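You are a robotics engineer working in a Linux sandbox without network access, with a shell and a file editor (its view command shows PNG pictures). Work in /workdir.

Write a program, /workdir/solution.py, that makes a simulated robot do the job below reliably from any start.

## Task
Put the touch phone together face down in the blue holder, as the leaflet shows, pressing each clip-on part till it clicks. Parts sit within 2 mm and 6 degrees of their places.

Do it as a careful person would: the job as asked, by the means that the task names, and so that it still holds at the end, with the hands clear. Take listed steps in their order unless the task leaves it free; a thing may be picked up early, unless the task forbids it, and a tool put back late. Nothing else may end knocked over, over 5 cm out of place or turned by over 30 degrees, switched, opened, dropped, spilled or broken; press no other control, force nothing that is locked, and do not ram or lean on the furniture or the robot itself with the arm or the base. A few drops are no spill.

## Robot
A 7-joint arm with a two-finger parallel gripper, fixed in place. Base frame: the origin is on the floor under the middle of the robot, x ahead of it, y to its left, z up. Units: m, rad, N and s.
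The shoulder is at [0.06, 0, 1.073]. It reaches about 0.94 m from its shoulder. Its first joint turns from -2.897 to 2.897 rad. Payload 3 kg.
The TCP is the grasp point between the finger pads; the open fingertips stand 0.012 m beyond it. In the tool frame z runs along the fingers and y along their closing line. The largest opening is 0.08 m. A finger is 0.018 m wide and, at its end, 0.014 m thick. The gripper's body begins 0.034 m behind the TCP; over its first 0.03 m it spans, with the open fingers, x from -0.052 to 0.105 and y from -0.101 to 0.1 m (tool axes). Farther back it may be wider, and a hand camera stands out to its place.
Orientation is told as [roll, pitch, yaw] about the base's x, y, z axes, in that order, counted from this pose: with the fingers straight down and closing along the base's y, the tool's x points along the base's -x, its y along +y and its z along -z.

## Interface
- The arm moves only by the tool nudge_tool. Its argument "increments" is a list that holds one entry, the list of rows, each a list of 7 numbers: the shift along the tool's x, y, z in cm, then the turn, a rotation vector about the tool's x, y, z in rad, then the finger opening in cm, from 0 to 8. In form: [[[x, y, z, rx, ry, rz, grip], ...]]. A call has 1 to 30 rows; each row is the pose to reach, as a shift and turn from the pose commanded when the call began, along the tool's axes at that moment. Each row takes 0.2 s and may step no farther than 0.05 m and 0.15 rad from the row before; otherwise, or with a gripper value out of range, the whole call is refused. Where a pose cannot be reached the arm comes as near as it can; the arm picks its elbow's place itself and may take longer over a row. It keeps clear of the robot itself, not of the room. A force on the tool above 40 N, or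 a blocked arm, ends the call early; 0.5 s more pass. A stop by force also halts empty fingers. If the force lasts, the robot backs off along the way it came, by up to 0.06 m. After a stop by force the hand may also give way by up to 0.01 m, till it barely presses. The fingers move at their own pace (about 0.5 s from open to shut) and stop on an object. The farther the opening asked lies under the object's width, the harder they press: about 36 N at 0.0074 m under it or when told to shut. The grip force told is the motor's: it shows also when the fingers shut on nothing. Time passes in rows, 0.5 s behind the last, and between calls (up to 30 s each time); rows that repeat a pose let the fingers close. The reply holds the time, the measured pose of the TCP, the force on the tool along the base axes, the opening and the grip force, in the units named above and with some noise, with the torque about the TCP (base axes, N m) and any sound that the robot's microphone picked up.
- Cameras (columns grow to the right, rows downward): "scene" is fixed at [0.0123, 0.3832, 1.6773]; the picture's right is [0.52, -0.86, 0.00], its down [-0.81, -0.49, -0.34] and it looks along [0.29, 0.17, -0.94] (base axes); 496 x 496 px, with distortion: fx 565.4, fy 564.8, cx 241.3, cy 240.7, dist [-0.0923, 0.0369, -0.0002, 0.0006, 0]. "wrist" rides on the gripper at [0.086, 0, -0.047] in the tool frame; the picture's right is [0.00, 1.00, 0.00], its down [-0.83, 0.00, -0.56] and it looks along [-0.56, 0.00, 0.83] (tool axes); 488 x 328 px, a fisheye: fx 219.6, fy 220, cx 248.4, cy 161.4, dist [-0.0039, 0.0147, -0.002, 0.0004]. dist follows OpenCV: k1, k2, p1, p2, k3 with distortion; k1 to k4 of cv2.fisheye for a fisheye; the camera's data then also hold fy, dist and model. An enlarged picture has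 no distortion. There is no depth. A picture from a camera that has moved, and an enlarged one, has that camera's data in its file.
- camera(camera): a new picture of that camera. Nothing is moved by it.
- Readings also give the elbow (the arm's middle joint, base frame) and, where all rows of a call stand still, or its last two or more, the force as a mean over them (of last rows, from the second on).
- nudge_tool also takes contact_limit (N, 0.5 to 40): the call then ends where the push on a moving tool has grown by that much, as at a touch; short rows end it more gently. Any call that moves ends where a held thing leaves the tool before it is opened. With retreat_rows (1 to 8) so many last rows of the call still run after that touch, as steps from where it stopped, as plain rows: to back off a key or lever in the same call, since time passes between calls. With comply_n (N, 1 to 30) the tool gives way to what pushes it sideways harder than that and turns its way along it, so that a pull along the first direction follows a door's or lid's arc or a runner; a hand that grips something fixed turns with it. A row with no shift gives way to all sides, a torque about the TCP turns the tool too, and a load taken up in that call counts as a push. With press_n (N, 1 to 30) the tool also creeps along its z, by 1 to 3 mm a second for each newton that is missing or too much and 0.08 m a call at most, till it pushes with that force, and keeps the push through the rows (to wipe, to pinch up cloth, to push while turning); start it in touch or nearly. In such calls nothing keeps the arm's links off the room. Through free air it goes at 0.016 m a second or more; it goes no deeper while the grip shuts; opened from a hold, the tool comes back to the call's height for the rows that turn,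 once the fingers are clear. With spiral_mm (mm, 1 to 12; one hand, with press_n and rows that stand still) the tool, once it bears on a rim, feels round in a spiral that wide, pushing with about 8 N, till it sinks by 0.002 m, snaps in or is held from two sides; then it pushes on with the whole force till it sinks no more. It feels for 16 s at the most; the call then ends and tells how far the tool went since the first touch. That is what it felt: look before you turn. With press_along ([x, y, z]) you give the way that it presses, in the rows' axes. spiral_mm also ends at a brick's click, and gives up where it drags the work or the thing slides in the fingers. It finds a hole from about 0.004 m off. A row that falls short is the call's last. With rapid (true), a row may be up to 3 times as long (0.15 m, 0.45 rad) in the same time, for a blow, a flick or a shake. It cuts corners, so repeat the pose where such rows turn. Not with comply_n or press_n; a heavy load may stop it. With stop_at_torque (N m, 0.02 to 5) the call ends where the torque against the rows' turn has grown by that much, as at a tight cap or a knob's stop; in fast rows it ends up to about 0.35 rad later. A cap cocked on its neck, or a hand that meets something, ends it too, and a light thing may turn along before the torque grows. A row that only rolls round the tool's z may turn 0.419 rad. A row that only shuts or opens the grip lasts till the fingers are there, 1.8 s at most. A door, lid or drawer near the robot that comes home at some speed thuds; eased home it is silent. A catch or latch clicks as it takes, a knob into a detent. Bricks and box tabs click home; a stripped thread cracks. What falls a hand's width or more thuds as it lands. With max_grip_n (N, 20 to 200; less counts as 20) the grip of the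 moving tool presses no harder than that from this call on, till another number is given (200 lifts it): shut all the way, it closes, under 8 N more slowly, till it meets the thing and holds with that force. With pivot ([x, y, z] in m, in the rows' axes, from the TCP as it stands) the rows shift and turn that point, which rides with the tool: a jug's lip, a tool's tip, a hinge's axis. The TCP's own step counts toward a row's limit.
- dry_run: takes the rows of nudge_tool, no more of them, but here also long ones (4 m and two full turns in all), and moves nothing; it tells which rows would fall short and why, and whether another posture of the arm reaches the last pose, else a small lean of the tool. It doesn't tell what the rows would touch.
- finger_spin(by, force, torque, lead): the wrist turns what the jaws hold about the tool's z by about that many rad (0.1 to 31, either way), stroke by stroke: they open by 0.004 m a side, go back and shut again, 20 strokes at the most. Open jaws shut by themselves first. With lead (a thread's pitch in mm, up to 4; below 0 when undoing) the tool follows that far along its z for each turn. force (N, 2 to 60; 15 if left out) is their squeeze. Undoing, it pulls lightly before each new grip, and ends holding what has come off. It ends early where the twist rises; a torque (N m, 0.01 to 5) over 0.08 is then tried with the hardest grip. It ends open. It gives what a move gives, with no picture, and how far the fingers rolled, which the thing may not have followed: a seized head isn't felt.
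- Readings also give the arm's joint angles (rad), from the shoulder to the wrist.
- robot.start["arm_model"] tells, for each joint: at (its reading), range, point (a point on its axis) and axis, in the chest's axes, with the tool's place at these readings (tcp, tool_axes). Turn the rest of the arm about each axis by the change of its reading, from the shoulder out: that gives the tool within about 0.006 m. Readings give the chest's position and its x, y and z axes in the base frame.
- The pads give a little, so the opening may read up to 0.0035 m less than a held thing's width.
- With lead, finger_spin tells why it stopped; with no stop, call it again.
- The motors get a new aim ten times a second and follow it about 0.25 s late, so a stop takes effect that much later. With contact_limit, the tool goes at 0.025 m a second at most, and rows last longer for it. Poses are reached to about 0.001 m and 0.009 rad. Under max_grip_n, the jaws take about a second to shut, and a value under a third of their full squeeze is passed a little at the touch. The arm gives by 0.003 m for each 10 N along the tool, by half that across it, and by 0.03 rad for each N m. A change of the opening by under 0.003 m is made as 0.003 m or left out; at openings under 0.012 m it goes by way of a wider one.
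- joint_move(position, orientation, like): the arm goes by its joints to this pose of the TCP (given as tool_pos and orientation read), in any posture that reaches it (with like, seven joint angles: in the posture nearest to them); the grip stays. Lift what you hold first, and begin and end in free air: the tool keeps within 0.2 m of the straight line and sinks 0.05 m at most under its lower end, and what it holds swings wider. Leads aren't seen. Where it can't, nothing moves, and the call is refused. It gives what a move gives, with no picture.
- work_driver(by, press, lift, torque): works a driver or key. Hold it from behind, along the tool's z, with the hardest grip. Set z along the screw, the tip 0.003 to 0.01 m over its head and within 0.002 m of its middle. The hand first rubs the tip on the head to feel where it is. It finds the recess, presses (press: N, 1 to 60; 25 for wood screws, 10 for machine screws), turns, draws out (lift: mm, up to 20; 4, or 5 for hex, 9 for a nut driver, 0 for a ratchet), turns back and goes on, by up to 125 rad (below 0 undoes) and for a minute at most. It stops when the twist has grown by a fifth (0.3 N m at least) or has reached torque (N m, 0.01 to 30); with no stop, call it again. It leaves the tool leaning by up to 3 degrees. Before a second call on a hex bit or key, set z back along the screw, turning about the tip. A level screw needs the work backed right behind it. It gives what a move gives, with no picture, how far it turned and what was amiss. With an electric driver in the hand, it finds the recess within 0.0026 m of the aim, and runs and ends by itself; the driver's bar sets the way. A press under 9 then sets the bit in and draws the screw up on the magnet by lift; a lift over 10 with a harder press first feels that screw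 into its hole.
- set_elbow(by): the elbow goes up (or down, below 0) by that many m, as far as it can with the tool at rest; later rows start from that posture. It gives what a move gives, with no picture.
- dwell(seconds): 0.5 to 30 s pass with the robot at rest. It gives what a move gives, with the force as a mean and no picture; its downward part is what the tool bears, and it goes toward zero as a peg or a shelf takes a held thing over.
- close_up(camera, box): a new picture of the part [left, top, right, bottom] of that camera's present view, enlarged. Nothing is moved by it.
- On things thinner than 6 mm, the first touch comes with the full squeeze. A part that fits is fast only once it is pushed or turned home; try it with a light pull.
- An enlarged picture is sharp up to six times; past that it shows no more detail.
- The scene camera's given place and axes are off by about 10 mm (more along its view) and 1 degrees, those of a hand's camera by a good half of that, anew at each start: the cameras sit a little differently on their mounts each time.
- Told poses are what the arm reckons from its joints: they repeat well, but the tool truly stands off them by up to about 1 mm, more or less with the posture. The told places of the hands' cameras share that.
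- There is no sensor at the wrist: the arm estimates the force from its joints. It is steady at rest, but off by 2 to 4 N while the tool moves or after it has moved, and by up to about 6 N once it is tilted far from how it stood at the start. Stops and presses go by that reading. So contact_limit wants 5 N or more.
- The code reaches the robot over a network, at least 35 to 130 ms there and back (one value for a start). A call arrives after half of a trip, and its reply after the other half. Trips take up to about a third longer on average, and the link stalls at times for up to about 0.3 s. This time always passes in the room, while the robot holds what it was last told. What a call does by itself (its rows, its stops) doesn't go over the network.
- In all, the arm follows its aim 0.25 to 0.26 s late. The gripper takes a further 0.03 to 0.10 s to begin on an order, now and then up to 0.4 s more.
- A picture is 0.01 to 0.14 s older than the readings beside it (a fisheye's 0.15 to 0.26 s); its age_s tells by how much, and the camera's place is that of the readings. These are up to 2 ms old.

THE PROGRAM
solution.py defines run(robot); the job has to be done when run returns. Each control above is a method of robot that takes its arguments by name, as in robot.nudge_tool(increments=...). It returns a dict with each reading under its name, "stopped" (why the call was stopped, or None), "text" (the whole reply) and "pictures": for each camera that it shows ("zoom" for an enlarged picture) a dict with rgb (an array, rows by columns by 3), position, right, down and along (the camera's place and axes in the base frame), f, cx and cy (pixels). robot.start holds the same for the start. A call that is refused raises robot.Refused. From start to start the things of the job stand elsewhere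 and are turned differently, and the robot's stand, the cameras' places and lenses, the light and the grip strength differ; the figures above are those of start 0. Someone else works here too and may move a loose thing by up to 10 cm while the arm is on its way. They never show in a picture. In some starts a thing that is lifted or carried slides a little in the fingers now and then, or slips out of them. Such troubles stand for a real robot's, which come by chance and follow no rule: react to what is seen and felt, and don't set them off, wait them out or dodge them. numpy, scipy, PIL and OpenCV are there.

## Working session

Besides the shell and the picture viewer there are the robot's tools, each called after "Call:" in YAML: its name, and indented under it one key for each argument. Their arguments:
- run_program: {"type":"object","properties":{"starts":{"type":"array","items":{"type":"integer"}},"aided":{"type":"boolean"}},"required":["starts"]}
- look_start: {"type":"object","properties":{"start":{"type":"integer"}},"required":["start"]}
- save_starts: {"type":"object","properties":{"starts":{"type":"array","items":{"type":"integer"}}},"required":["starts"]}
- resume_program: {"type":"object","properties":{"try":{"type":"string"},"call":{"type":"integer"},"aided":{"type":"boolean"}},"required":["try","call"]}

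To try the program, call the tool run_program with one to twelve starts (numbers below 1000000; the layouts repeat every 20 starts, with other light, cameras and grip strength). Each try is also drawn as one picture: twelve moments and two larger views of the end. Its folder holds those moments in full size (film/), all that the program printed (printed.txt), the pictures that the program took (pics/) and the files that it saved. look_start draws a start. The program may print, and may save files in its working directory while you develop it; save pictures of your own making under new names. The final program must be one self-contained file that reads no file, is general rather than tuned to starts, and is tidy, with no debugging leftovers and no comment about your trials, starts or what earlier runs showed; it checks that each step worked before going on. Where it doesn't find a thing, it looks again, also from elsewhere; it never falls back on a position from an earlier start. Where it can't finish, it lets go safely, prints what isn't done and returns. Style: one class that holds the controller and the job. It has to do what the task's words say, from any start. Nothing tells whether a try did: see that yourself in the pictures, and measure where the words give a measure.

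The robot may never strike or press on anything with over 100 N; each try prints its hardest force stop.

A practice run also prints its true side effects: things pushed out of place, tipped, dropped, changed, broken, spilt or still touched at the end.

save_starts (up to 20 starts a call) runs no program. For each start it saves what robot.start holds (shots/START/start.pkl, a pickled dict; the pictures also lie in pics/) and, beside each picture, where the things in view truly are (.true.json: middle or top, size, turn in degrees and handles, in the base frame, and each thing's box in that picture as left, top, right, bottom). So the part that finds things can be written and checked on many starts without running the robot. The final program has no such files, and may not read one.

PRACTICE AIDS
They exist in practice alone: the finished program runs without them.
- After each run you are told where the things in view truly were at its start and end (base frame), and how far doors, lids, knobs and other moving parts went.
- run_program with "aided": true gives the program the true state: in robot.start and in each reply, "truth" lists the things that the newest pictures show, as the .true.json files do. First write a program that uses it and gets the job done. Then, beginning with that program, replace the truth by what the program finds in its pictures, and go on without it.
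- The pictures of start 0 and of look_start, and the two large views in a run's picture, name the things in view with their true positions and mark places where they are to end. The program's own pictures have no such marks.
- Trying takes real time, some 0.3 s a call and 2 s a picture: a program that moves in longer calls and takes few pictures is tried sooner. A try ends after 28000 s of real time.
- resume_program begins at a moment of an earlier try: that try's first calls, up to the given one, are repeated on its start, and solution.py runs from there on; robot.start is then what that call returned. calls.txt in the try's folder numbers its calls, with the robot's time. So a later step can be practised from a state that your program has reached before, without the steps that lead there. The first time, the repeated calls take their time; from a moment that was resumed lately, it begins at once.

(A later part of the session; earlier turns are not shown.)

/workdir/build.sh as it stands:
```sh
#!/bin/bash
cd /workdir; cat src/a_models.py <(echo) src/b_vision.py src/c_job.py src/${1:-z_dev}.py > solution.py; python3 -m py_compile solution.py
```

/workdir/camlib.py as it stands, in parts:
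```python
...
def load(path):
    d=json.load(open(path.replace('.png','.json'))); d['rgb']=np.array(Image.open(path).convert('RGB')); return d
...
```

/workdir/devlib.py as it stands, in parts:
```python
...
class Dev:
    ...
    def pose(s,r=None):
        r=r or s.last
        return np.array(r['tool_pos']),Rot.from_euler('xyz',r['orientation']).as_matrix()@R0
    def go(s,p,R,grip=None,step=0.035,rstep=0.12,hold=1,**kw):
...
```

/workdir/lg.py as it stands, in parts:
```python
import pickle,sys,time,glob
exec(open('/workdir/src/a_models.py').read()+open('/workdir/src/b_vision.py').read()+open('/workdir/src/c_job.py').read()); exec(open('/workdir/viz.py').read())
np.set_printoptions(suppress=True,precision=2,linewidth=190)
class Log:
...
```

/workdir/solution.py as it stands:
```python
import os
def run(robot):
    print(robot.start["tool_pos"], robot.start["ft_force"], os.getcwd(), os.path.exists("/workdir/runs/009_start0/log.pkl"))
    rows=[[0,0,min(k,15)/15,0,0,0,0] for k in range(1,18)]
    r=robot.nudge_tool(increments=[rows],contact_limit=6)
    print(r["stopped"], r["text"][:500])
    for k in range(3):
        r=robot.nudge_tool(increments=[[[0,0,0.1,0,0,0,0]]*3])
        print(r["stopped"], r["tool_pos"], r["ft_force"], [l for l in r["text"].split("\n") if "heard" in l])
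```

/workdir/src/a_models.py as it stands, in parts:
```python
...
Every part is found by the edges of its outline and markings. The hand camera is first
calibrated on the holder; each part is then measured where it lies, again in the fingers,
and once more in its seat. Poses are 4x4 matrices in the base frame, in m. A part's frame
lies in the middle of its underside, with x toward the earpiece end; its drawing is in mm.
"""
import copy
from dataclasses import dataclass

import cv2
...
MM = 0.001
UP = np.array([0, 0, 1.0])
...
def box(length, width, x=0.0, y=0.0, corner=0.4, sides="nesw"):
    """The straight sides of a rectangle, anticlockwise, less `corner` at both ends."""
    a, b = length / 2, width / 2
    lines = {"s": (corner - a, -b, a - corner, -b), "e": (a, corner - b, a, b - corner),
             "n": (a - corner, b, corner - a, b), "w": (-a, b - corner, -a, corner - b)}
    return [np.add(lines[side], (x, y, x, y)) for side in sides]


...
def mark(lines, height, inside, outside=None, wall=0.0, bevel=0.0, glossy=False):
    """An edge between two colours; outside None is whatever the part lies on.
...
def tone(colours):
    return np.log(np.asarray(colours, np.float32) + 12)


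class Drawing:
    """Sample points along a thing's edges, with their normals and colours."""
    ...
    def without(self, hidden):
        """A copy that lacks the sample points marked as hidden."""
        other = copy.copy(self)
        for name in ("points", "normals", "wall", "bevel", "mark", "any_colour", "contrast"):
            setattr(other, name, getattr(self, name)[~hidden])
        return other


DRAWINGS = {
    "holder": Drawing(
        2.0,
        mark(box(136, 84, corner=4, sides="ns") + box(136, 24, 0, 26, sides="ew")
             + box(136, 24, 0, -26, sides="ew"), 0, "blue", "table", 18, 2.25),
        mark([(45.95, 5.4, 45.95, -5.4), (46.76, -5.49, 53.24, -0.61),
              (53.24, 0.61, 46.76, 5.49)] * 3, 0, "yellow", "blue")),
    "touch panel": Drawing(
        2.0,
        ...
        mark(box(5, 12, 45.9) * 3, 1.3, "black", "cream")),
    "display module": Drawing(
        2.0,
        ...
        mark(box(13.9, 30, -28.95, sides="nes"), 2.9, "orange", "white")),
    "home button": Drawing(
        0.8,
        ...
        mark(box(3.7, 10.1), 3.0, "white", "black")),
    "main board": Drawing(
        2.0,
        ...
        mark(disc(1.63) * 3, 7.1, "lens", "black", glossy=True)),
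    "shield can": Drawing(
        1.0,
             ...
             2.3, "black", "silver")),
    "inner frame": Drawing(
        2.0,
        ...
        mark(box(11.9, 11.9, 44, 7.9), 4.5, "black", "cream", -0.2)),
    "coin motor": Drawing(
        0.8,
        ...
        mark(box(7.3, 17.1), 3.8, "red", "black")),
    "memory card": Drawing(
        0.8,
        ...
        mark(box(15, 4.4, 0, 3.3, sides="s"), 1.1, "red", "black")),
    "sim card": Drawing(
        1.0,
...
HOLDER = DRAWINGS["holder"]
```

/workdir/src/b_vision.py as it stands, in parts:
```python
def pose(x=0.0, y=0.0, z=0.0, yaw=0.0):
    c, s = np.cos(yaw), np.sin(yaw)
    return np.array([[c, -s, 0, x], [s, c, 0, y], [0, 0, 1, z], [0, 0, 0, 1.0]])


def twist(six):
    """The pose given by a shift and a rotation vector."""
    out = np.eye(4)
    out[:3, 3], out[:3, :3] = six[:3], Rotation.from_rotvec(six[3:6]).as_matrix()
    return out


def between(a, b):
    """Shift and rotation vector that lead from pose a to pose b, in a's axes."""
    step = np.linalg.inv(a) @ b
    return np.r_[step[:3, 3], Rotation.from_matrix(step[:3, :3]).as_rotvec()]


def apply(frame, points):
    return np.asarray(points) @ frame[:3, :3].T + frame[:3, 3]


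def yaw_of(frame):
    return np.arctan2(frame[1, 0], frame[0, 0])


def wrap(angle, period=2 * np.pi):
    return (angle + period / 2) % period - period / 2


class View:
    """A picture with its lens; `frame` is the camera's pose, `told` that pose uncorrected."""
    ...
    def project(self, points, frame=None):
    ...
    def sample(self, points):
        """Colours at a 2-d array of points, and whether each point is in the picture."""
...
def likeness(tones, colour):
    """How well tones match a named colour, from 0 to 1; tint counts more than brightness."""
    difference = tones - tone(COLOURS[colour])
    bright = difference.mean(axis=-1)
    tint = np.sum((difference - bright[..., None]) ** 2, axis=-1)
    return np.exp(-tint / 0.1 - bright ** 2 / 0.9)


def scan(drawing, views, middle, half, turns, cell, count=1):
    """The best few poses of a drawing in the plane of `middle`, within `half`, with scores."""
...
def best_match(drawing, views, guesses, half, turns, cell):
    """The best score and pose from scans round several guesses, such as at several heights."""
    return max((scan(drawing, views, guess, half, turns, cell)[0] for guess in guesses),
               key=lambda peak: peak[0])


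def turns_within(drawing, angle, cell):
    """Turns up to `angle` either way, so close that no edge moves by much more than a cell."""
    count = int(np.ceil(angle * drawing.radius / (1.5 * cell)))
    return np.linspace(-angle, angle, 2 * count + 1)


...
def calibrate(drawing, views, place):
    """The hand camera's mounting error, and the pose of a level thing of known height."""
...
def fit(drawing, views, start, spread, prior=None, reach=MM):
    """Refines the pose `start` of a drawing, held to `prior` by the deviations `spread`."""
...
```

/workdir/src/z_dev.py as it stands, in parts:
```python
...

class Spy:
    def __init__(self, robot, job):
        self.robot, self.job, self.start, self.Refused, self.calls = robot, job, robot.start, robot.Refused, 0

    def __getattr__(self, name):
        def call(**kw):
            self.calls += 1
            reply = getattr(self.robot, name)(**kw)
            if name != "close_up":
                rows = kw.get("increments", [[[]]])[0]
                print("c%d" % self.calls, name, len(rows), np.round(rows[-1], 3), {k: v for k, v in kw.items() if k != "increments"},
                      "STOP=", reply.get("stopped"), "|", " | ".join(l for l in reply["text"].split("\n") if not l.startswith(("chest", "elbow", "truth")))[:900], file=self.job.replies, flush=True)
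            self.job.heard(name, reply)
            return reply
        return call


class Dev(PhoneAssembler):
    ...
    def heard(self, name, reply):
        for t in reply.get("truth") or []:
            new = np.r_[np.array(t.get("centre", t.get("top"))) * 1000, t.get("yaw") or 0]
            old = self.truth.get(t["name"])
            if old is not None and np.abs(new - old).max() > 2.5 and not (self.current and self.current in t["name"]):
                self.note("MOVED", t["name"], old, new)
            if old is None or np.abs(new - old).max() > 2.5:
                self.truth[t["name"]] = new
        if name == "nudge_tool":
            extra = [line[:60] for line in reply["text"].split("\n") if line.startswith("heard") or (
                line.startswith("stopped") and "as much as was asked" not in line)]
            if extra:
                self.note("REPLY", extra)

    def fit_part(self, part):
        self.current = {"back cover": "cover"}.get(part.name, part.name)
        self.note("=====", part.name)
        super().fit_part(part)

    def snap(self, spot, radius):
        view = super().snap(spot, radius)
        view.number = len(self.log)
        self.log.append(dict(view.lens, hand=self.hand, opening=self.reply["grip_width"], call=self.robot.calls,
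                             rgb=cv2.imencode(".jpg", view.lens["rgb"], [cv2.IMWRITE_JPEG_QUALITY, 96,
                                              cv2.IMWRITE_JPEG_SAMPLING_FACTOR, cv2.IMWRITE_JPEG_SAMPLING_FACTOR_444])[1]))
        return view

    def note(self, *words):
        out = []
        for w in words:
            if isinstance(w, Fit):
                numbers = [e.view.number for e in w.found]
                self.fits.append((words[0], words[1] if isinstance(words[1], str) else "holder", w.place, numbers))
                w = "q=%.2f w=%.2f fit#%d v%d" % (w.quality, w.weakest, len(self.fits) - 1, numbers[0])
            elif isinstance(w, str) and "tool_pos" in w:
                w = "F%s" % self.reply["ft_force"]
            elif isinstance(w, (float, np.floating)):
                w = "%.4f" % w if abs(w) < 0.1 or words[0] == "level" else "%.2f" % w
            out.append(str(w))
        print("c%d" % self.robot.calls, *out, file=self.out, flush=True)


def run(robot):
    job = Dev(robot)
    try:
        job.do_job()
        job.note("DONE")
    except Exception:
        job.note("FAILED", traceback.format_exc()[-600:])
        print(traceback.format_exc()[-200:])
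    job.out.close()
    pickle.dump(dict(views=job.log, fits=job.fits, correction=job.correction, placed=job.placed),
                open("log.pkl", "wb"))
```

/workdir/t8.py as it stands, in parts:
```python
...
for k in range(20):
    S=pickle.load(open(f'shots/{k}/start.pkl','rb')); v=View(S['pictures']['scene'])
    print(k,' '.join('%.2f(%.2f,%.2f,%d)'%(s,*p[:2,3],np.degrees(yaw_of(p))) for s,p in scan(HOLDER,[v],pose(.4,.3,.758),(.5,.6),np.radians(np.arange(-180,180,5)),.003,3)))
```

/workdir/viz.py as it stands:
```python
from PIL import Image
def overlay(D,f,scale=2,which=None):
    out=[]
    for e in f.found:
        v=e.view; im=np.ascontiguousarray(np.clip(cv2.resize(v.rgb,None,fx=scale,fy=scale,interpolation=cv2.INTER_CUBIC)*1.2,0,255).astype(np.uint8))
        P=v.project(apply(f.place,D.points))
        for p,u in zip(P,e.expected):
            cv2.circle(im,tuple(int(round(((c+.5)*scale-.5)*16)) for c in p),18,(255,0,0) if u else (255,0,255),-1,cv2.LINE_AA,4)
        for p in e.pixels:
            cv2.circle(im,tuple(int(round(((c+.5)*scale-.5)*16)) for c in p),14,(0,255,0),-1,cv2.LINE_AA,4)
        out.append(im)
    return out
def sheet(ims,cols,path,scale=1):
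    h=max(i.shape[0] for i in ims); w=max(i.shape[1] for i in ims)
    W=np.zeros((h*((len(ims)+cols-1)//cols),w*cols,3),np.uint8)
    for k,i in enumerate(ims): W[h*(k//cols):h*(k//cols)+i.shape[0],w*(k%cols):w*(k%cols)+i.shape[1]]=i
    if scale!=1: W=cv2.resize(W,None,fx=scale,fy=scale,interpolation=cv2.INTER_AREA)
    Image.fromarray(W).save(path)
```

View /workdir/pics/o.png

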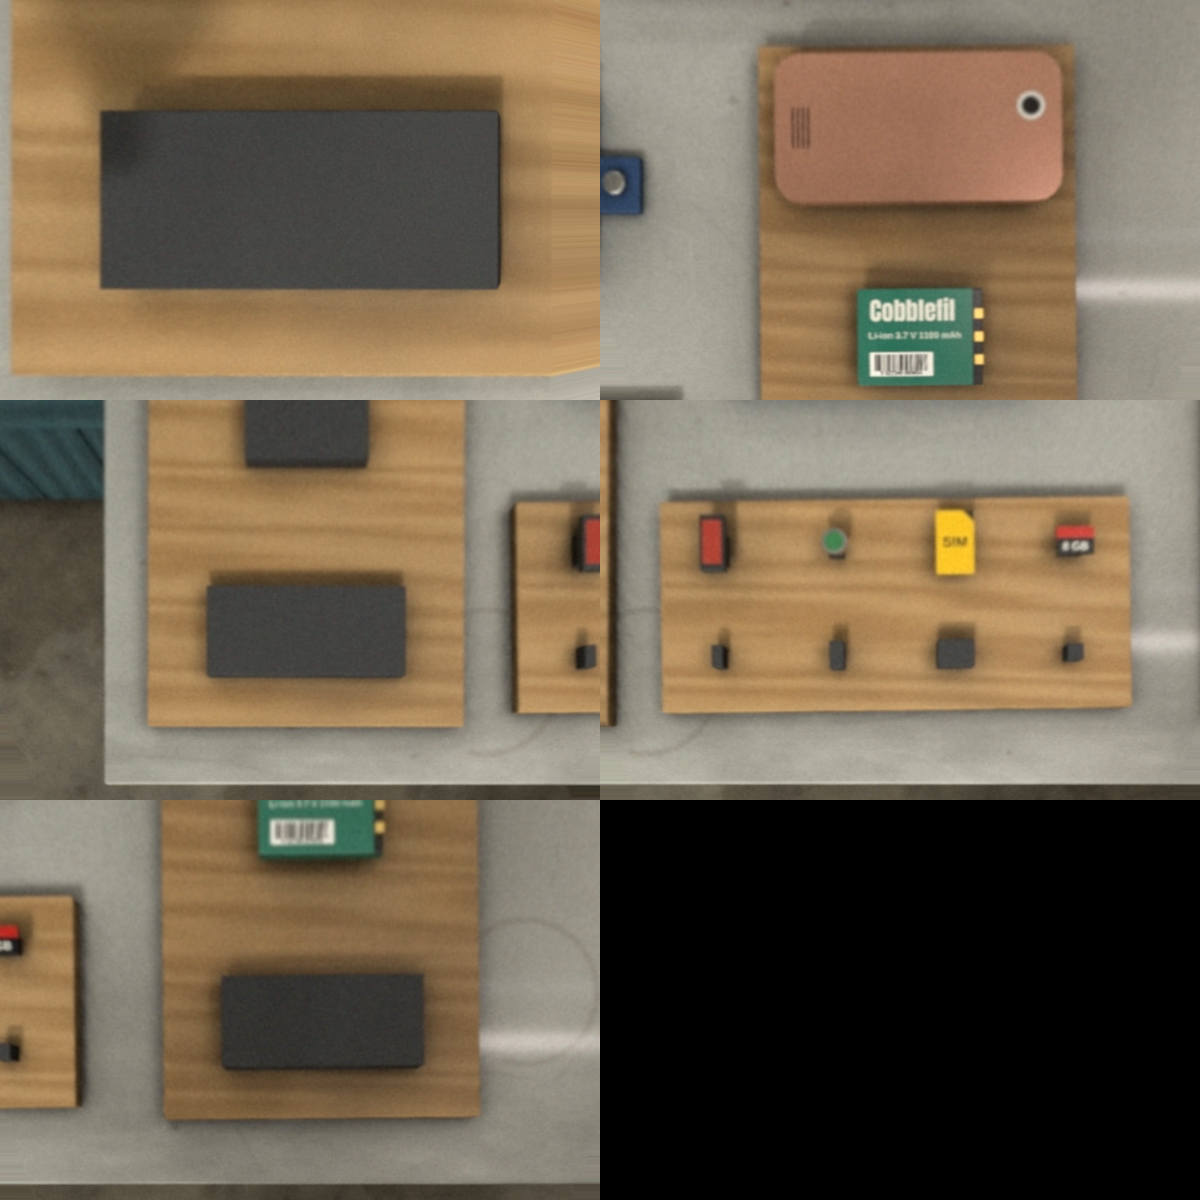

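```bash
cd /workdir && cp src/c_job.py src/c_job_v2.txt && python3 - <<'E'
s=open('src/a_models.py').read()
s=s.replace('''    "touch panel": Drawing(''','''    "stand": Drawing(2.0, mark(box(79.8, 35.6, corner=1), 0, "black", "wood", 10)),
    "touch panel": Drawing(''',1)
s=s.replace("import copy\n","import copy\nimport itertools\n")
open('src/a_models.py','w').write(s)
s=open('src/b_vision.py').read()
s=s.replace('''def turns_within(''','''def tilted_match(drawing, views, place, cell):
    """Improves a level match of a thing that may lie aslant, by ever smaller tilts and lifts."""
    for size in (0.16, 0.16, 0.08, 0.04):
        guesses = [place @ twist(size * np.array([0, 0, 0.015 * z, roll, pitch, 0]))
                   for z, roll, pitch in itertools.product((0, -1, 1), repeat=3)]
        score, place = best_match(drawing, views, guesses, (3 * MM, 3 * MM),
                                  turns_within(drawing, size / 3, cell), cell)
    return score, place


def turns_within(''',1)
open('src/b_vision.py','w').write(s)
E
cat > src/c_job.py <<'E'


@dataclass
class Part:
    """How a part is held and where it goes; lengths in mm."""
    name: str
    base: str        # the thing that carries its seat
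    seat: tuple      # in the base's frame
    turn: float      # of the hand against the part: 0 closes the jaws across the phone
    width: float     # between the jaws
    hold: float      # height of the fingertips over the part's underside
    floor: float     # the lowest the fingertips may go, in the base's frame
    top: float       # height of its top
    clips: bool = False
    period: float = 2 * np.pi   # the turn after which it looks the same


ALONG = -np.pi / 2
PARTS = [
    Part("touch panel", "holder", (0, 0, 0), 0, 58, 0.7, 0.7, 4.5),
    Part("display module", "touch panel", (0, 0, 1.4), 0, 49.6, 0.8, 5.0, 3.0),
    Part("home button", "touch panel", (-45.9, 0, 1.4), ALONG, 8, 1.0, 7.6, 3.0, period=np.pi),
    Part("earpiece", "touch panel", (45.9, 0, 1.4), ALONG, 6, 1.0, 7.6, 3.0, period=np.pi),
    Part("main board", "touch panel", (0, 0, 4.5), 0, 49.6, -0.9, 5.0, 1.2),
    Part("camera", "main board", (44, 8, 1.2), 0, 9, 1.5, 3.7, 7.1, True, np.pi / 2),
    Part("shield can", "main board", (-2, 0, 1.2), 0, 18, 0.2, 1.8, 2.3, True, np.pi),
    Part("inner frame", "touch panel", (0, 0, 4.5), 0, 58, 0.5, 1.0, 4.5, True),
    Part("coin motor", "inner frame", (43.9, -13, 4.5), ALONG, 10, 1.0, 7.5, 3.3, period=0.01),
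    Part("ringer", "inner frame", (-45.9, 0, 4.5), ALONG, 10, 1.2, 6.6, 3.8, period=np.pi),
    Part("memory card", "inner frame", (24, 15, 6.1), 0, 11, -0.9, 7.5, 1.1, True),
    Part("sim card", "inner frame", (24, -11, 6.1), 0, 25, -0.9, 7.5, 0.85, True),
    Part("battery", "inner frame", (-12, 0, 4.5), 0, 37.6, 1.2, 6.6, 4.7, True),
    Part("back cover", "inner frame", (0, 0, 5.5), 0, 58, 0.5, 1.0, 5.3, True),
]

TOOL = pose(z=0.012) @ np.diag([1.0, -1, -1, 1])   # the TCP's frame in the hand's
SHOULDER = np.array([0.06, 0.0, 1.073])
STRETCH = 0.7194       # from the shoulder to the wrist, with the elbow straight
WRIST = 0.219, 0.088   # the wrist's height over the fingertips, and its offset toward the shoulder
REACH = 0.785          # level distance from the shoulder at which the hand works with ease
HOLDER_HEIGHT = 0.758  # a first guess; it is then felt
CRUISE = 0.026         # height of the fingertips over the holder while the hand travels
BEHIND = 0.012         # the leaflet leaves the hand this much room behind the holder's middle
PROUD = 1.3 * MM       # a clip-on part stands this much too high until it has clicked

# How far a pose may differ from the expected one: x, y, z, roll, pitch, yaw.
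LYING = np.array([2 * MM, 2 * MM, 1 * MM, 0.002, 0.002, 0.05])
SEATED = np.array([0.5 * MM, 0.5 * MM, 0.1 * MM, 0.001, 0.001, 0.01])
LOOSE = np.array([1 * MM, 1 * MM, 1 * MM, 0.05, 0.05, 0.05])
HELD = np.array([1.0 * MM, 0.4 * MM, 0.15 * MM, 0.005, 0.01, 0.01])


def outward(frame):
    """The level direction from the shoulder to a pose, and the distance."""
    way = (frame[:3, 3] - SHOULDER) * (1, 1, 0)
    return way / np.linalg.norm(way), np.linalg.norm(way)


def heading(frame):
    """The hand's yaw in a pose, counted from the middle of the last joint's range."""
    way, _ = outward(frame)
    return wrap(yaw_of(frame) - np.arctan2(way[1], way[0]) - 1.25 * np.pi)


def reachable(target, spare=3 * MM):
    """A hand pose, leaned outward about the fingertips as far as the arm needs to get there."""
    way, _ = outward(target)
    leaned = target.copy()
    for angle in np.arange(0, 0.35, 0.003):
        lean = Rotation.from_rotvec(angle * np.cross(way, UP)).as_matrix()
        leaned[:3, :3] = lean @ target[:3, :3]
        wrist = apply(leaned, WRIST[0] * UP) - WRIST[1] * lean @ way
        if np.linalg.norm(wrist - SHOULDER) < STRETCH - spare:
            break
    return leaned


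def upright(frame):
    return pose(*frame[:3, 3], yaw_of(frame))


class Trouble(Exception):
    """A step that could not be done."""


class PhoneAssembler:
    """Controls the arm and does the job.

    The hand's frame lies between the fingertips, with z up and x toward the hand camera.
    """

    def __init__(self, robot):
        self.robot = robot
        self.read(robot.start)
        self.aim, self.unsure, self.opening = self.hand, False, 0.08
        self.fisheye = robot.start["pictures"]["wrist"]
        self.mount = np.linalg.inv(self.hand) @ View(self.fisheye).told
        self.correction = np.eye(4)
        self.level = HOLDER_HEIGHT
        self.overview = []      # the survey's pictures, each with the spot it shows
        self.placed = {}        # poses of the holder and of the parts in it
        self.stands = {}        # poses of the emptied stands, by their parts
        self.pulled = {}        # how far trays were drawn forward, by the stands that served
        self.held = None        # pose of the part in the fingers, in the hand's frame
        self.clicked = False

    def note(self, *words):
        pass

    # Moving

    def read(self, reply):
        self.reply = reply
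        tool = np.eye(4)
        tool[:3, :3] = Rotation.from_euler("xyz", reply["orientation"]).as_matrix() * (-1, 1, -1)
        tool[:3, 3] = reply["tool_pos"]
        self.hand = tool @ np.linalg.inv(TOOL)

    def nudge(self, steps, **options):
        rows = [[*map(float, step[:3] * 100), *map(float, step[3:]), self.opening * 100]
                for step in steps]
        self.read(self.robot.nudge_tool(increments=[rows], **options))
        self.clicked |= any(line.startswith("heard") and ("snap" in line or "click" in line)
                            for line in self.reply["text"].splitlines())

    def move(self, *targets, pace=0.03, trust=0.35, **options):
        """Goes straight through poses, `pace` a row, and tells whether it got there unstopped.

        Rows count from the commanded pose, which is not told: `aim` keeps track of it, and is
        drawn toward the measured pose by the share `trust`.
        """
        path = [self.aim @ TOOL]
        for target in targets:
            start, step = path[-1], between(path[-1], target @ TOOL)
            count = int(max(np.linalg.norm(step[:3]) / pace, np.linalg.norm(step[3:]) / 0.12)) + 1
            path += [start @ twist(step * min(k / count, 1)) for k in range(1, count + 2)]
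        for first in range(0, len(path) - 1, 24):
            rows = path[first + 1:first + 25]
            self.nudge([between(path[first], row) for row in rows + rows[-1:]], **options)
            if self.reply["stopped"]:
                self.aim, self.unsure = self.hand, True
                return False
        error = between(targets[-1], self.hand)
        if self.unsure or (trust and np.linalg.norm(error[:3]) > 2.5 * MM):
            trust, self.unsure = 1, False
        self.aim = targets[-1] @ twist(error * trust)
        return True

    def rise(self, height, pace=0.01):
        return self.move(pose(z=height) @ self.aim, pace=pace)

    def travel(self, target):
        """Goes to a pose by way of the cruising height, gently if it carries a part."""
        height = self.level + CRUISE
        first, last = (pose(z=max(0.0, height - end[2, 3])) @ end for end in (self.aim, target))
        path = [first] if first[2, 3] > self.aim[2, 3] + 3 * MM else []
        if abs(heading(target) - heading(first)) > 2.8:
            path.append(reachable(upright(first) @ pose(yaw=(heading(target) - heading(first)) / 2)))
        if target[2, 3] < height:
            path.append(last)
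        if not self.move(*path, target, pace=0.03 if self.held is None else 0.016):
            raise Trouble(f"the arm was stopped on its way: {self.reply['stopped']}")

    def settle(self, target, across, upward):
        """Comes down onto a pose, and anew while the joints stick too far off it.

        Tells whether the way was free.
        """
        for attempt in range(6):
            path = [target @ pose(z=4 * MM)] if attempt else []
            if not self.move(*path, target, pace=2.5 * MM, contact_limit=7):
                return False
            error = between(target, self.hand)
            self.note("settle", error * 1000)
            slack = 1 + 0.15 * attempt
            if np.linalg.norm(error[:2]) < across * slack and abs(error[2]) < upward * slack:
                break
        return True

    def set_opening(self, opening, **options):
        self.opening = float(np.clip(opening, 0, 0.08))
        self.nudge([np.zeros(6)] * 6, **options)

    def feel(self, depth):
        """Lowers the hand slowly by up to `depth`; tells whether it touched something."""
        return not self.move(pose(z=-depth) @ self.aim, pace=0.7 * MM, trust=0, contact_limit=6)

    # Looking

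    def snap(self, spot, radius):
        """An enlarged picture of the surroundings of a point, from where the hand is."""
        wide = View(self.fisheye)
        wide.frame = self.hand @ self.mount @ self.correction
        size = np.array(wide.rgb.shape[1::-1])
        middle = np.clip(wide.project(spot), 30, size - 30)
        half = max(30, wide.lens["f"] * np.arctan(radius / np.linalg.norm(spot - wide.frame[:3, 3])))
        corners = np.r_[np.maximum(middle - half, 0), np.minimum(middle + half, size)]
        for _ in range(3):
            reply = self.robot.close_up(camera="wrist", box=[int(c) for c in corners])
            view = View(reply["pictures"]["zoom"], self.correction)
            drift = between(self.hand @ self.mount, view.told)
            if np.linalg.norm(drift[:3] + 0.1 * np.cross(drift[3:], UP)) < 0.7 * MM:
                self.mount = self.mount @ twist(0.07 * drift)
                break
            self.note("drift", drift * 1000)
            self.read(self.robot.dwell(seconds=0.5))
        return view

    def look(self, spot, radius, yaw, ahead, height):
        """Photographs a point with the fingertips `ahead` of it and `height` over it."""
        target = pose(*spot, yaw) @ pose(-ahead, 0, height)
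        target[2, 3] = max(target[2, 3], self.level + CRUISE)
        way, distance = outward(target)
        target[:3, 3] -= way * max(0.0, distance - REACH - 0.01)
        self.opening = 0.08
        self.travel(target)
        return self.snap(spot, radius)

    def look_over(self, name, place, turn, margin=5 * MM, slanting=True):
        """Steep and slanting views of a thing, with the hand turned as it is to work there."""
        drawing, yaw = DRAWINGS[name], yaw_of(place) + turn
        middle = apply(place, (0, 0, drawing.height))
        if drawing.radius > 0.045:
            views = [self.look(apply(place, (x, 0, drawing.height)), 0.042 + margin, yaw, 0.06, 0.05)
                     for x in (-0.028, 0.028)]
        else:
            views = [self.look(middle, drawing.radius + margin, yaw, 0.065, 0.04)]
        if slanting:
            views.append(self.look(middle, 0.8 * drawing.radius + margin, yaw, 0.0, 0.03))
        return views

    def find_holder(self):
        """Finds the holder in the scene camera's picture and confirms it from above."""
        scene = View(self.robot.start["pictures"]["scene"])
        outline = HOLDER.without(HOLDER.mark > 0)
        for _, guess in scan(outline, [scene], pose(0.4, 0.3, self.level), (0.5, 0.6),
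                             np.radians(np.arange(0, 180, 4)), 3 * MM, count=6):
            colours, seen = scene.sample(apply(guess, outline.points * 0.7)[None])
            if np.mean(likeness(tone(colours), "blue") * seen) < 0.3:
                continue
            if guess[:3, 1] @ outward(guess)[0] < 0:
                guess = guess @ pose(yaw=np.pi)
            view = self.look(guess[:3, 3], 0.11, yaw_of(guess) + ALONG, 0.02, 0.15)
            guesses = [guess @ pose(z=z * MM, yaw=turn) for z in (-5, 0, 5) for turn in (0, np.pi)]
            score, place = best_match(HOLDER, [view], guesses, (0.05, 0.05),
                                      turns_within(HOLDER, 0.14, MM), MM)
            self.note("holder", score, place[:3, 3] * 1000, np.degrees(yaw_of(place)), outward(place)[1] * 1000)
            if score > 0.42:
                return place
        raise Trouble("the holder was not found")

    def calibrate_camera(self, holder):
        """Feels the holder's height, then fits the camera's mounting to views of the holder."""
        self.opening = 0.0
        above = pose(z=0.04) @ reachable(holder @ pose(y=-0.012, z=-0.02), 5 * MM)
        self.travel(above)
        if not self.feel(0.04):
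            raise Trouble("the holder's top was not felt")
        self.level = self.hand[2, 3] - self.sag()
        self.note("level", self.level, self.reply["ft_force"])
        holder[2, 3] = self.level
        views = []
        for turn in (0.3, ALONG):
            for x, ahead, height in ((0.0, 0.07, 0.11), (0.03, 0.06, 0.05), (-0.03, 0.06, 0.05),
                                     (0.02, -0.01, 0.04), (0.0, -0.02, 0.09)):
                views.append(self.look(apply(holder, (x, 0, 0)), 0.075, yaw_of(holder) + turn,
                                       ahead, height))
        self.correction, result = calibrate(HOLDER, views, holder)
        self.note("calibrated", between(np.eye(4), self.correction) * 1000, result)
        if result.quality < 0.55:
            raise Trouble("the hand camera could not be calibrated")
        self.placed["holder"] = upright(result.place)

    def sag(self):
        """How far the lowest corner of the leaning fingertips lies under their middle."""
        return np.abs(self.hand[2, :2]) @ (0.007, self.reply["grip_width"] / 2 + 0.01)

    def survey(self):
        """Photographs the work area from above."""
        spots = [self.placed["holder"] @ pose(x, y, -2 * MM)
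                 for y, xs in ((-0.01, (0.2, 0.01, -0.18)), (-0.14, (-0.18, 0.01, 0.2))) for x in xs]
        self.overview = [(spot, self.look(spot[:3, 3], 0.115, yaw_of(spot) + ALONG, 0.03, 0.15))
                         for spot in spots]

    def candidates(self, name, pictures, half, astray):
        """The likeliest places of a thing in pictures from above, best first."""
        drawing, holder = DRAWINGS[name], self.placed["holder"]
        cell = (1.5 if drawing.radius > 0.025 else 0.8) * MM
        turns = turns_within(drawing, np.pi if astray else 0.2, cell)
        peaks = [peak for spot, view in pictures for z in ((-12, 0, 12) if astray else (0,))
                 for peak in scan(drawing, [view], spot @ pose(z=z * MM), half, turns, cell, 2)]
        chosen = []
        for score, place in sorted(peaks, key=lambda peak: -peak[0]):
            apart = all(np.linalg.norm(between(place, other)[:2]) > 0.012 for _, other in chosen)
            if score > 0.4 and apart and between(holder, place)[1] < 0.08:
                chosen.append((score, place))
        self.note("candidates", name, " ".join("%.2f%s" % (s, between(holder, p)[[0, 1, 2, 5]] * 1000) for s, p in chosen[:3]))
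        return [place for _, place in chosen[:3]]

    def match(self, name, views, guess, half, heights, spread, aslant=False):
        """Searches views for a thing round a guess, and measures it; None if it is not there."""
        drawing = DRAWINGS[name]
        cell = (0.6 if drawing.radius > 0.025 else 0.3) * MM
        score, near = best_match(drawing, views, [guess @ pose(z=z * MM) for z in heights],
                                 (half, half), turns_within(drawing, 0.15, cell), cell)
        if aslant:
            score, near = tilted_match(drawing, views, near, cell)
        result = fit(drawing, views, near, spread, reach=0.8 * MM)
        self.note("match", name, score, between(guess, result.place) * 1000, result)
        return result.place if score > 0.55 and result.quality > 0.7 and result.weakest > 0.5 else None

    def right_way_round(self, part, place):
        """Of the poses in which a part looks the same, the one nearest to the holder's turn."""
        turn = wrap(yaw_of(place) - yaw_of(self.placed["holder"]))
        return place @ pose(yaw=wrap(turn, part.period) - turn)

    def measure(self, part, guess, astray):
        """The exact pose of a loose part that is about at `guess`, or None."""
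        guess = self.right_way_round(part, guess)
        place = None
        if astray:
            guess[2, 3] = self.level - 3 * MM
            views = self.look_over(part.name, guess, part.turn, 15 * MM)
            place = self.match(part.name, views, guess, 12 * MM, np.arange(-16, 18, 1.2), LOOSE, True)
        else:
            views = self.look_over(part.name, guess, part.turn, 7 * MM)
            place = self.match(part.name, views, guess, 6 * MM, np.arange(-1.6, 1.7, 0.8), LYING)
        return None if place is None else self.right_way_round(part, place)

    def guesses(self, part, last_seen):
        """Places to look for a part at, likeliest first, and whether it would lie astray there."""
        if last_seen is not None:
            spot = pose(*last_seen[:2, 3], self.level - 2 * MM, yaw_of(self.placed["holder"]))
            radius = DRAWINGS[part.name].radius + 0.04
            for turn in (ALONG, 0):
                view = self.look(spot[:3, 3], radius, yaw_of(spot) + turn, 0.08, radius + 0.01)
                for guess in self.candidates(part.name, [(spot, view)], (0.04, 0.04), True)[:2]:
                    yield guess, True
        elif self.overview:
            for guess in self.candidates(part.name, self.overview, (0.115, 0.1), False)[:1]:
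                yield guess, False
        for astray in (False, True):
            self.survey()
            for guess in self.candidates(part.name, self.overview, (0.115, 0.1), astray):
                yield guess, astray

    def locate(self, part, last_seen):
        """The exact pose of a part, brought within reach."""
        for guess, astray in self.guesses(part, last_seen):
            place = self.measure(part, guess, astray)
            shift = None if place is None or astray else self.bring_near(place)
            if shift is not None:
                place = self.measure(part, shift @ place, astray)
            if place is not None:
                if not astray:
                    self.stands.setdefault(part.name, upright(place))
                return place
        raise Trouble(f"the {part.name} was not found")

    # Trays

    def bring_near(self, place):
        """Draws a part's tray forward if the part is out of reach or too near the leaflet."""
        holder = self.placed["holder"]
        forward = -holder[:3, 1]
        x, y = between(holder, place)[:2]
        distance = max(0.0, y - BEHIND)
        while outward(pose(*forward * distance) @ place)[1] > REACH and distance < 0.13:
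            distance += 2 * MM
        name = "touch panel" if x < 0 else "inner frame"
        if distance < 3 * MM or name not in self.stands or abs(x) < 0.1:
            return None
        self.note("pull", distance)
        self.slide_tray(name, forward * distance)
        return pose(*forward * distance)

    def find_stand(self, name):
        """The exact pose of a part's empty stand."""
        expected = self.stands[name]
        for attempt in range(3):
            guess = expected
            if attempt:
                self.survey()
                found = self.candidates("stand", self.overview, (0.115, 0.1), False)
                guess = min(found, default=expected,
                            key=lambda place: np.linalg.norm(between(expected, place)[:2]))
            views = self.look_over("stand", guess, 0, 10 * MM, slanting=False)
            place = self.match("stand", views, guess, 8 * MM, [0], LYING)
            if place is not None:
                return pose(*place[:2, 3], expected[2, 3], yaw_of(place))
        raise Trouble(f"the stand of the {name} was not found")

    def slide_tray(self, name, way):
        """Grips an empty stand and moves its tray along the table."""
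        stand = self.find_stand(name)
        self.opening = 0.06
        self.travel(reachable(pose(z=8 * MM) @ stand))
        self.feel(13 * MM)
        self.set_opening(0, max_grip_n=20)
        width = self.reply["grip_width"]
        self.note("stand", width)
        moved = 0.032 < width < 0.039 and self.move(pose(*way) @ self.aim, pace=0.008, trust=0)
        self.set_opening(width + 0.012)
        self.rise(0.02)
        self.overview = []
        if not moved:
            raise Trouble(f"the tray of the {name} could not be moved")
        for other, place in self.stands.items():
            if abs(between(stand, place)[0]) < 0.04:
                self.stands[other] = pose(*way) @ place
        self.stands[name] = pose(*way) @ stand
        self.pulled[name] = self.pulled.get(name, 0) + way

    # Parts

    def gripping(self, part):
        return abs(self.reply["grip_width"] / MM - part.width + 1) < 2.5

    def pick(self, part, place):
        """Grips a part, with the hand set square to it, and lifts it."""
        grip = reachable(place @ pose(z=part.hold * MM, yaw=part.turn))
        self.opening = min(0.08, (part.width + 10) * MM)
        self.travel(grip @ pose(z=0.012))
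        if not self.settle(grip, 0.7 * MM, 0.3 * MM):
            self.note("touched", between(place, self.hand) * 1000)
            if between(place, self.hand)[2] > max(0.6 * part.top, 0.8) * MM:
                raise Trouble(f"the fingers found no room beside the {part.name}")
        x, _, z = between(self.hand, place)[:3]
        self.set_opening(0, max_grip_n=20)
        self.held = pose(x, 0, z, -part.turn)
        self.note("gripped", part.name, self.reply["grip_width"], self.reply["grip_force"], self.reply["ft_force"], self.held[:3, 3] * 1000)
        if not (self.gripping(part) and self.rise(6 * MM, pace=2 * MM) and self.rise(0.02)):
            raise Trouble(f"the {part.name} was not lifted")

    def look_at_held(self, part):
        """Measures a part in the fingers, leaving out the edges that the pads cover."""
        if not self.gripping(part):
            raise Trouble(f"the {part.name} is not in the fingers")
        drawing, place = DRAWINGS[part.name], self.hand @ self.held
        x, y, _ = apply(self.held, drawing.points).T
        drawing = drawing.without((np.abs(y) > (part.width / 2 - 0.9) * MM) & (np.abs(x) < 0.025))
        view = self.snap(apply(place, (0, 0, drawing.height)), 0.85 * drawing.radius + 7 * MM)
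        view.frame, place = self.hand @ self.mount @ self.correction, self.hand @ self.held
        order = [0, 1, 2, 3, 4, 5] if part.turn == 0 else [1, 0, 2, 4, 3, 5]
        cell = (0.6 if drawing.radius > 0.025 else 0.3) * MM
        score, near = scan(drawing, [view], place, np.array([8 * MM, MM])[order[:2]], [0], cell)[0]
        result = fit(drawing, [view], near, HELD[order], prior=place)
        self.note("held", part.name, self.reply["grip_width"], score, between(place, result.place) * 1000, result)
        self.held = np.linalg.inv(self.hand) @ result.place
        if np.linalg.norm(between(place, result.place)[:3]) > 2 * MM or result.quality < 0.45:
            raise Trouble(f"the {part.name} has slid in the fingers")

    def seat_of(self, part):
        return self.placed[part.base] @ pose(*np.multiply(part.seat, MM))

    def put(self, part):
        """Carries a part over its seat, lowers it as far as the fingers have room, and lets go."""
        seat = self.seat_of(part) @ pose(z=PROUD * part.clips)
        self.look_at_held(part)
        self.travel(pose(z=0.014) @ reachable(seat @ np.linalg.inv(self.held)))
        self.look_at_held(part)
        down = seat @ np.linalg.inv(self.held)
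        floor = apply(self.placed[part.base], (0, 0, part.floor * MM))[2]
        lowest = max(down[2, 3], floor) + np.abs(reachable(down)[2, :2] - down[2, :2]) @ (0.007, part.width * MM / 2 + 0.005)
        start = max(down[2, 3] + (8 if part.base == "holder" else 4.5) * MM, lowest + 2 * MM)
        if not self.settle(pose(z=start - down[2, 3]) @ reachable(down), 0.3 * MM, MM):
            raise Trouble(f"the {part.name} met something over its seat")
        if not self.gripping(part):
            raise Trouble(f"the {part.name} is not in the fingers")
        touched = self.feel(self.hand[2, 3] - lowest)
        self.note("lowered", part.name, touched, between(down, self.hand) * 1000, (self.hand[2, 3] - lowest) * 1000, self.reply["ft_force"])
        self.release(part)

    def release(self, part):
        self.set_opening((part.width + 5) * MM)
        self.held = None
        self.rise(8 * MM, pace=3 * MM)

    def set_down(self, part):
        """Lays the part in the fingers on a stand, if there is one in them, and opens them."""
        if self.held is not None and self.reply["grip_width"] > 3 * MM:
            own = part.hold < 0 or DRAWINGS[part.name].radius > 0.025
            stand = self.stands.get(part.name if own else "touch panel")
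            if stand is not None:
                down = reachable(upright(stand @ np.linalg.inv(self.held)))
                try:
                    self.travel(pose(z=0.014) @ down)
                    self.feel(0.013)
                except Trouble:
                    pass
        self.release(part)

    def inspect(self, part):
        """The pose of a part if it lies in its seat, else None."""
        seat = self.seat_of(part)
        views = self.look_over(part.name, seat, part.turn)
        place = self.match(part.name, views, seat, 4 * MM, np.arange(0, 4.1, 0.7), LOOSE)
        if place is None:
            return None
        place = self.right_way_round(part, place)
        points = DRAWINGS[part.name].points
        offsets = apply(np.linalg.inv(seat) @ place, points) - points
        self.note("seated", part.name, np.abs(offsets).max(axis=0) * 1000)
        if np.abs(offsets[:, :2]).max() > 1.8 * MM or offsets[:, 2].max() > 1.3 * MM + PROUD * part.clips:
            return None
        return place

    def press(self, part):
        """Presses a part with the shut fingertips, harder step by step, till it clicks."""
        face = self.seat_of(part) @ pose(z=part.top * MM)
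        over = pose(z=0.024) @ reachable(pose(z=-0.02) @ face, 5 * MM)
        self.opening = 0.0
        self.travel(pose(z=4 * MM) @ over)
        self.settle(over, MM, MM)
        rest = np.array(self.reply["ft_force"])
        step = np.array([0, 0, -6.5 * MM])
        for force in (12, 18, 23, 27, 30, 33, 34, 34):
            self.unsure = False
            stopped = not self.move(pose(*step) @ self.aim, pace=1.5 * MM, trust=0)
            felt = np.array(self.reply["ft_force"]) - rest
            self.note("press", part.name, (self.hand[2, 3] - face[2, 3]) * 1000, felt, self.clicked)
            if self.clicked or stopped or self.hand[2, 3] < face[2, 3] - 3 * MM:
                break
            step = np.r_[felt[:2] * 0.12, max(felt[2] - force, -10) * 0.4] * MM
        self.unsure = True
        self.move(pose(z=face[2, 3] + 0.015 - self.aim[2, 3]) @ self.aim, pace=4 * MM)

    def refresh_base(self, part):
        """Measures the thing that carries a part's seat, as pressing may have shifted it."""
        name = part.base
        views = self.look_over(name, self.placed[name], part.turn, slanting=False)
        result = fit(DRAWINGS[name], views, self.placed[name], SEATED)
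        self.note("base", name, between(self.placed[name], result.place) * 1000, result)
        self.placed[name] = pose(*result.place[:2, 3], self.placed[name][2, 3], yaw_of(result.place))

    def fit_part(self, part):
        """Brings a part home, taking it anew from wherever it lies until it is there."""
        last_seen = None
        for _ in range(6):
            self.refresh_base(part)
            place = self.locate(part, last_seen)
            self.clicked = False
            try:
                self.pick(part, place)
                self.put(part)
            except Trouble as trouble:
                self.note("TROUBLE", trouble, between(self.placed["holder"], self.hand) * 1000)
                self.set_down(part)
            last_seen, seat = self.hand, self.seat_of(part)
            near = np.linalg.norm(between(seat, last_seen)[:2]) < 0.02
            place = self.inspect(part) if near else None
            if place is not None and part.clips:
                self.press(part)
            if place is not None and (self.clicked or not part.clips):
                x, y, _, _, _, turn = between(seat, place)
                self.placed[part.name] = seat @ pose(x, y, 0, turn)
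                return
        raise Trouble(f"the {part.name} could not be brought home")

    def do_job(self):
        self.calibrate_camera(self.find_holder())
        for part in PARTS:
            self.fit_part(part)
        self.tidy_up()

    def tidy_up(self):
        for name, way in list(self.pulled.items()):
            self.slide_tray(name, -way)
        self.travel(self.placed["holder"] @ pose(0, -0.1, 0.15))
E
python3 - <<'E'
s=open('/workdir/src/z_dev.py').read()
s=s.replace('''        self.note("=====", part.name)
''','''        self.note("=====", part.name)
        keep = "aim unsure opening fisheye mount correction level placed stands pulled".split()
        pickle.dump({k: getattr(self, k) for k in keep}, open("state_%d.pkl" % self.robot.calls, "wb"))
''')
s=s.replace('''            if old is None or np.abs(new - old).max() > 2.5:
                self.truth[t["name"]] = new
''','''            if old is None or np.abs(new - old).max() > 2.5:
                self.truth[t["name"]] = new
            if self.current and self.current in t["name"] and "rest" not in t["name"] and getattr(self, "held", None) is not None and name == "close_up":
                self.note("truth-in-hand", apply(np.linalg.inv(self.hand), new[:3] / 1000) * 1000)
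''')
s=s.replace('''        job.do_job()
''','''        if RESUME:
            job.__dict__.update(pickle.load(open(RESUME[0], "rb")))
            for part in PARTS[RESUME[1]:RESUME[2]]:
                job.fit_part(part)
            job.tidy_up()
        else:
            job.do_job()
''')
s=s.replace("class Spy:","RESUME = None\n\n\nclass Spy:")
s=s.replace('''        print(traceback.format_exc()[-200:])
''','''        print(traceback.format_exc()[-80:])
''').replace('traceback.format_exc()[-600:])','traceback.format_exc()[-400:].replace("\\n", " | "))')
open('/workdir/src/z_dev.py','w').write(s)
E
./build.sh; cat > t12.py <<'E'
exec(open('lg.py').read())
G=Log('9:5')
class J(PhoneAssembler):
    def __init__(s): s.placed=G.placed
    def note(s,*w): print(*[("q=%.2f w=%.2f"%(x.quality,x.weakest) if isinstance(x,Fit) else x) for x in w])
j=J()
for k in (4,5,8,6):
    w,n,pl,vs=G.fits[k]; t=time.time(); g=upright(pl); g[2,3]=G.placed['holder'][2,3]-.003
    j.match(n,G.views(vs),g,.012,np.arange(-16,18,1.2),LOOSE,True); print(time.time()-t)
G=Log('9:1')
j.match('stand',[G.view(53)],upright(G.fits[2][2]),.008,[0],LYING)
for k in (12,17,27,32,44,49,54,42):
    w,n,pl,vs=G.fits[k]; t=time.time(); g=upright(pl)
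    j.match(n,G.views(vs),g,.012,np.arange(-16,18,1.2),LOOSE,True); print(time.time()-t)
E
python3 t12.py
```

```text
match touch panel 0.74398273229599 [  0.27  -0.61  -2.08  43.2   53.85 -16.48] q=0.51 w=0.38
9.156164169311523
match touch panel 0.7083868980407715 [  0.27  -0.6   -2.31  45.58  56.63 -14.61] q=0.50 w=0.27
8.807207107543945
match touch panel 0.7506688833236694 [  0.05   1.03   1.4   38.15 139.9  -27.32] q=0.95 w=0.91
8.593439102172852
match touch panel 0.5082624554634094 [  0.21  -0.37   2.43 104.61  -3.33   0.43] q=0.49 w=0.17
8.58866810798645
match stand 0.7478800415992737 [ 0.55  0.18  1.06 -0.1  -0.23 -0.31] q=0.88 w=0.89
match home button 0.7822016477584839 [  0.02  -0.15   0.13 -33.48  -6.83   0.49] q=0.92 w=0.86
1.507110595703125
match earpiece 0.8929192423820496 [ -0.01  -0.06   0.04 -15.91   3.25  -0.23] q=1.00 w=1.00
1.1635863780975342
match camera 0.7886959314346313 [ 0.09 -0.02  0.07 -3.59 -8.41 -0.15] q=0.97 w=0.94
1.2313261032104492
match shield can 0.8547017574310303 [ 0.05 -0.    0.05 -0.21 -9.86 -0.36] q=1.00 w=1.00
2.051192283630371
match coin motor 0.8558454513549805 [  -0.04   -0.07    0.06  -13.86   12.15 -216.57] q=1.00 w=1.00
0.9012010097503662
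match ringer 0.868904709815979 [  0.09  -0.05   0.07  -4.93 -25.82  -0.43] q=1.00 w=1.00
1.6892127990722656
match memory card 0.7888348698616028 [ 0.05 -0.   -0.04 -2.89 24.64  0.  ] q=1.00 w=1.00
1.423971176147461
match coin motor 0.6946067810058594 [   0.15    0.12    0.22   44.33  -29.84 -138.26] q=0.54 w=0.52
0.9303669929504395
```

```bash
cd /workdir && cat > t13.py <<'E'
exec(open('lg.py').read())
G=Log('9:5'); D=DRAWINGS['touch panel']
WIDE=np.array([5*MM,5*MM,5*MM,.15,.15,.1])
for k in (4,5,8,11,15):
    w,n,pl,vs=G.fits[k]; g=upright(pl); g[2,3]=G.placed['holder'][2,3]-.003; V=G.views(vs)
    t=time.time(); cell=1.2*MM
    sc,near=best_match(D,V,[g@pose(z=z*MM) for z in np.arange(-16,18,2.4)],(.012,.012),turns_within(D,.15,cell),cell)
    r=fit(D,V,near,WIDE,reach=4*MM); r=fit(D,V,r.place,WIDE,reach=2*MM)
    print('A',sc,between(g,r.place)*1000,r.quality,r.weakest,time.time()-t); t=time.time()
    p=near
    for size,cell in ((.16,1.6*MM),(.12,1.2*MM),(.08,.9*MM),(.04,.6*MM)):
        gs=[p@twist(size*np.array([0,0,.02*z,a,b,0])) for z,a,b in itertools.product((0,-1,1),repeat=3)]
        sc,p=best_match(D,V,gs,(5*MM,5*MM),turns_within(D,size/3,cell),cell)
    r=fit(D,V,p,WIDE,reach=2*MM)
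    print('B',sc,between(g,r.place)*1000,r.quality,r.weakest,time.time()-t)
E
python3 t13.py
```

```text
A 0.6783647537231445 [  0.23  -0.47  -0.92  55.52  77.28 -20.26] 0.5545454545454546 0.4172661870503597 0.49570798873901367
B 0.7358565330505371 [  0.28  -0.42  -0.48  68.04  85.14 -21.92] 0.6236722306525038 0.516245487364621 3.389163017272949
A 0.679080605506897 [  0.42   0.17   1.39  39.65 138.82 -32.41] 0.9240121580547113 0.8844765342960289 0.43312597274780273
B 0.6648944020271301 [ -0.08   1.09  -2.53 142.24  71.71 -53.77] 0.4362818590704648 0.1625441696113074 2.7419207096099854
A 0.6653260588645935 [  0.05   1.02   1.41  38.37 139.97 -27.33] 0.9510703363914373 0.9090909090909091 0.40967345237731934
B 0.6348270773887634 [ -0.33   2.35  -3.32 185.08  44.53 -55.47] 0.40601503759398494 0.06761565836298933 2.619659185409546
A 0.6843852996826172 [  0.27  -0.33  -0.06  78.51  96.42 -24.75] 0.6217851739788199 0.5570934256055363 0.3937337398529053
B 0.7151825428009033 [  0.32   0.05   1.21  39.16 135.02 -31.67] 0.756838905775076 0.6829268292682927 2.6062047481536865
A 0.6674753427505493 [  0.02   0.89   1.43  40.14 138.39 -26.66] 0.9525993883792049 0.9127272727272727 0.40659666061401367
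B 0.6434552073478699 [ -0.34   2.08  -2.8  192.2   56.01 -53.01] 0.3954887218045113 0.03202846975088968 2.7274231910705566
```

```bash
cd /workdir && python3 - <<'E'
import re
s=open('src/b_vision.py').read()
a=s.index('def tilted_match'); b=s.index('def turns_within')
s=s[:a]+s[b:]
s+='''

def fit_aslant(drawing, views, level):
    """Fits a thing that may lie aslant, starting from several tilts of its best level pose."""
    spread = np.array([5 * MM, 5 * MM, 5 * MM, 0.15, 0.15, 0.1])
    tilt, reach = min(0.3, 8 * MM / drawing.radius), MM + 0.05 * drawing.radius
    results = []
    for roll, pitch in itertools.product((0, -tilt, tilt), repeat=2):
        rough = fit(drawing, views, level @ twist([0, 0, 0, roll, pitch, 0]), spread, reach=reach)
        results.append(fit(drawing, views, rough.place, spread, reach=reach / 2))
    return max(results, key=lambda result: round(result.quality + result.weakest / 3, 1))
'''
open('src/b_vision.py','w').write(s)
s=open('src/c_job.py').read()
s=s.replace('''        if aslant:
            score, near = tilted_match(drawing, views, near, cell)
        result = fit(drawing, views, near, spread, reach=0.8 * MM)
''','''        if spread is None:
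            result = fit_aslant(drawing, views, near)
            score, _ = scan(drawing, views, result.place, (cell, cell), [0], cell)[0]
        else:
            result = fit(drawing, views, near, spread, reach=0.8 * MM)
''').replace("spread, aslant=False):","spread=None):").replace("1.2), LOOSE, True)","1.2))")
open('src/c_job.py','w').write(s)
E
sed -i 's/,LOOSE,True)/)/; s/(4,5,8,6)/(4,5,8,11,15,6)/' t12.py; python3 t12.py; ./build.sh
```

```text
match touch panel 0.7708900570869446 [  0.38   0.03   1.33  40.36 139.47 -31.95] q=0.95 w=0.89
3.203472137451172
match touch panel 0.767491340637207 [  0.43   0.17   1.39  39.64 139.11 -32.45] q=0.94 w=0.90
2.9966323375701904
match touch panel 0.7718023061752319 [  0.05   1.02   1.4   38.41 139.96 -27.33] q=0.95 w=0.91
3.0363776683807373
match touch panel 0.771033763885498 [  0.28   0.09   1.42  39.18 139.08 -32.34] q=0.91 w=0.87
3.1149051189422607
match touch panel 0.7717753648757935 [  0.02   0.89   1.44  40.53 138.54 -26.71] q=0.95 w=0.91
3.0756189823150635
match touch panel 0.42576864361763 [ -4.02   0.13  -6.23 -12.12   1.85   0.98] q=0.46 w=0.01
3.0066580772399902
match stand 0.7478800415992737 [ 0.55  0.18  1.06 -0.1  -0.23 -0.31] q=0.88 w=0.89
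match home button 0.7788834571838379 [  0.03  -0.14   0.11 -33.01 -12.38  -0.01] q=0.92 w=0.86
1.1532495021820068
match earpiece 0.8817453980445862 [ -0.03  -0.05   0.02 -13.89   9.44  -0.2 ] q=1.00 w=1.00
1.0252306461334229
match camera 0.7327735424041748 [-0.01 -0.02 -0.01 -3.49 -0.44  0.96] q=0.97 w=0.94
0.9271559715270996
match shield can 0.855072557926178 [ 0.05 -0.    0.05 -0.45 -9.52 -0.35] q=1.00 w=1.00
1.5706634521484375
match coin motor 0.8560521006584167 [  -0.     -0.04    0.06   -6.01    1.33 -149.73] q=1.00 w=1.00
0.8699183464050293
match ringer 0.8555154204368591 [ 0.03 -0.02  0.01 -3.96 -7.7  -0.14] q=1.00 w=1.00
1.3889801502227783
match memory card 0.7614480257034302 [ -0.18   0.01  -0.81   1.72 116.97  -2.08] q=0.99 w=0.97
1.115926742553711
match coin motor 0.6712847352027893 [  -0.11    0.13    0.18   37.29   27.1  -149.52] q=0.51 w=0.42
0.8130671977996826
```

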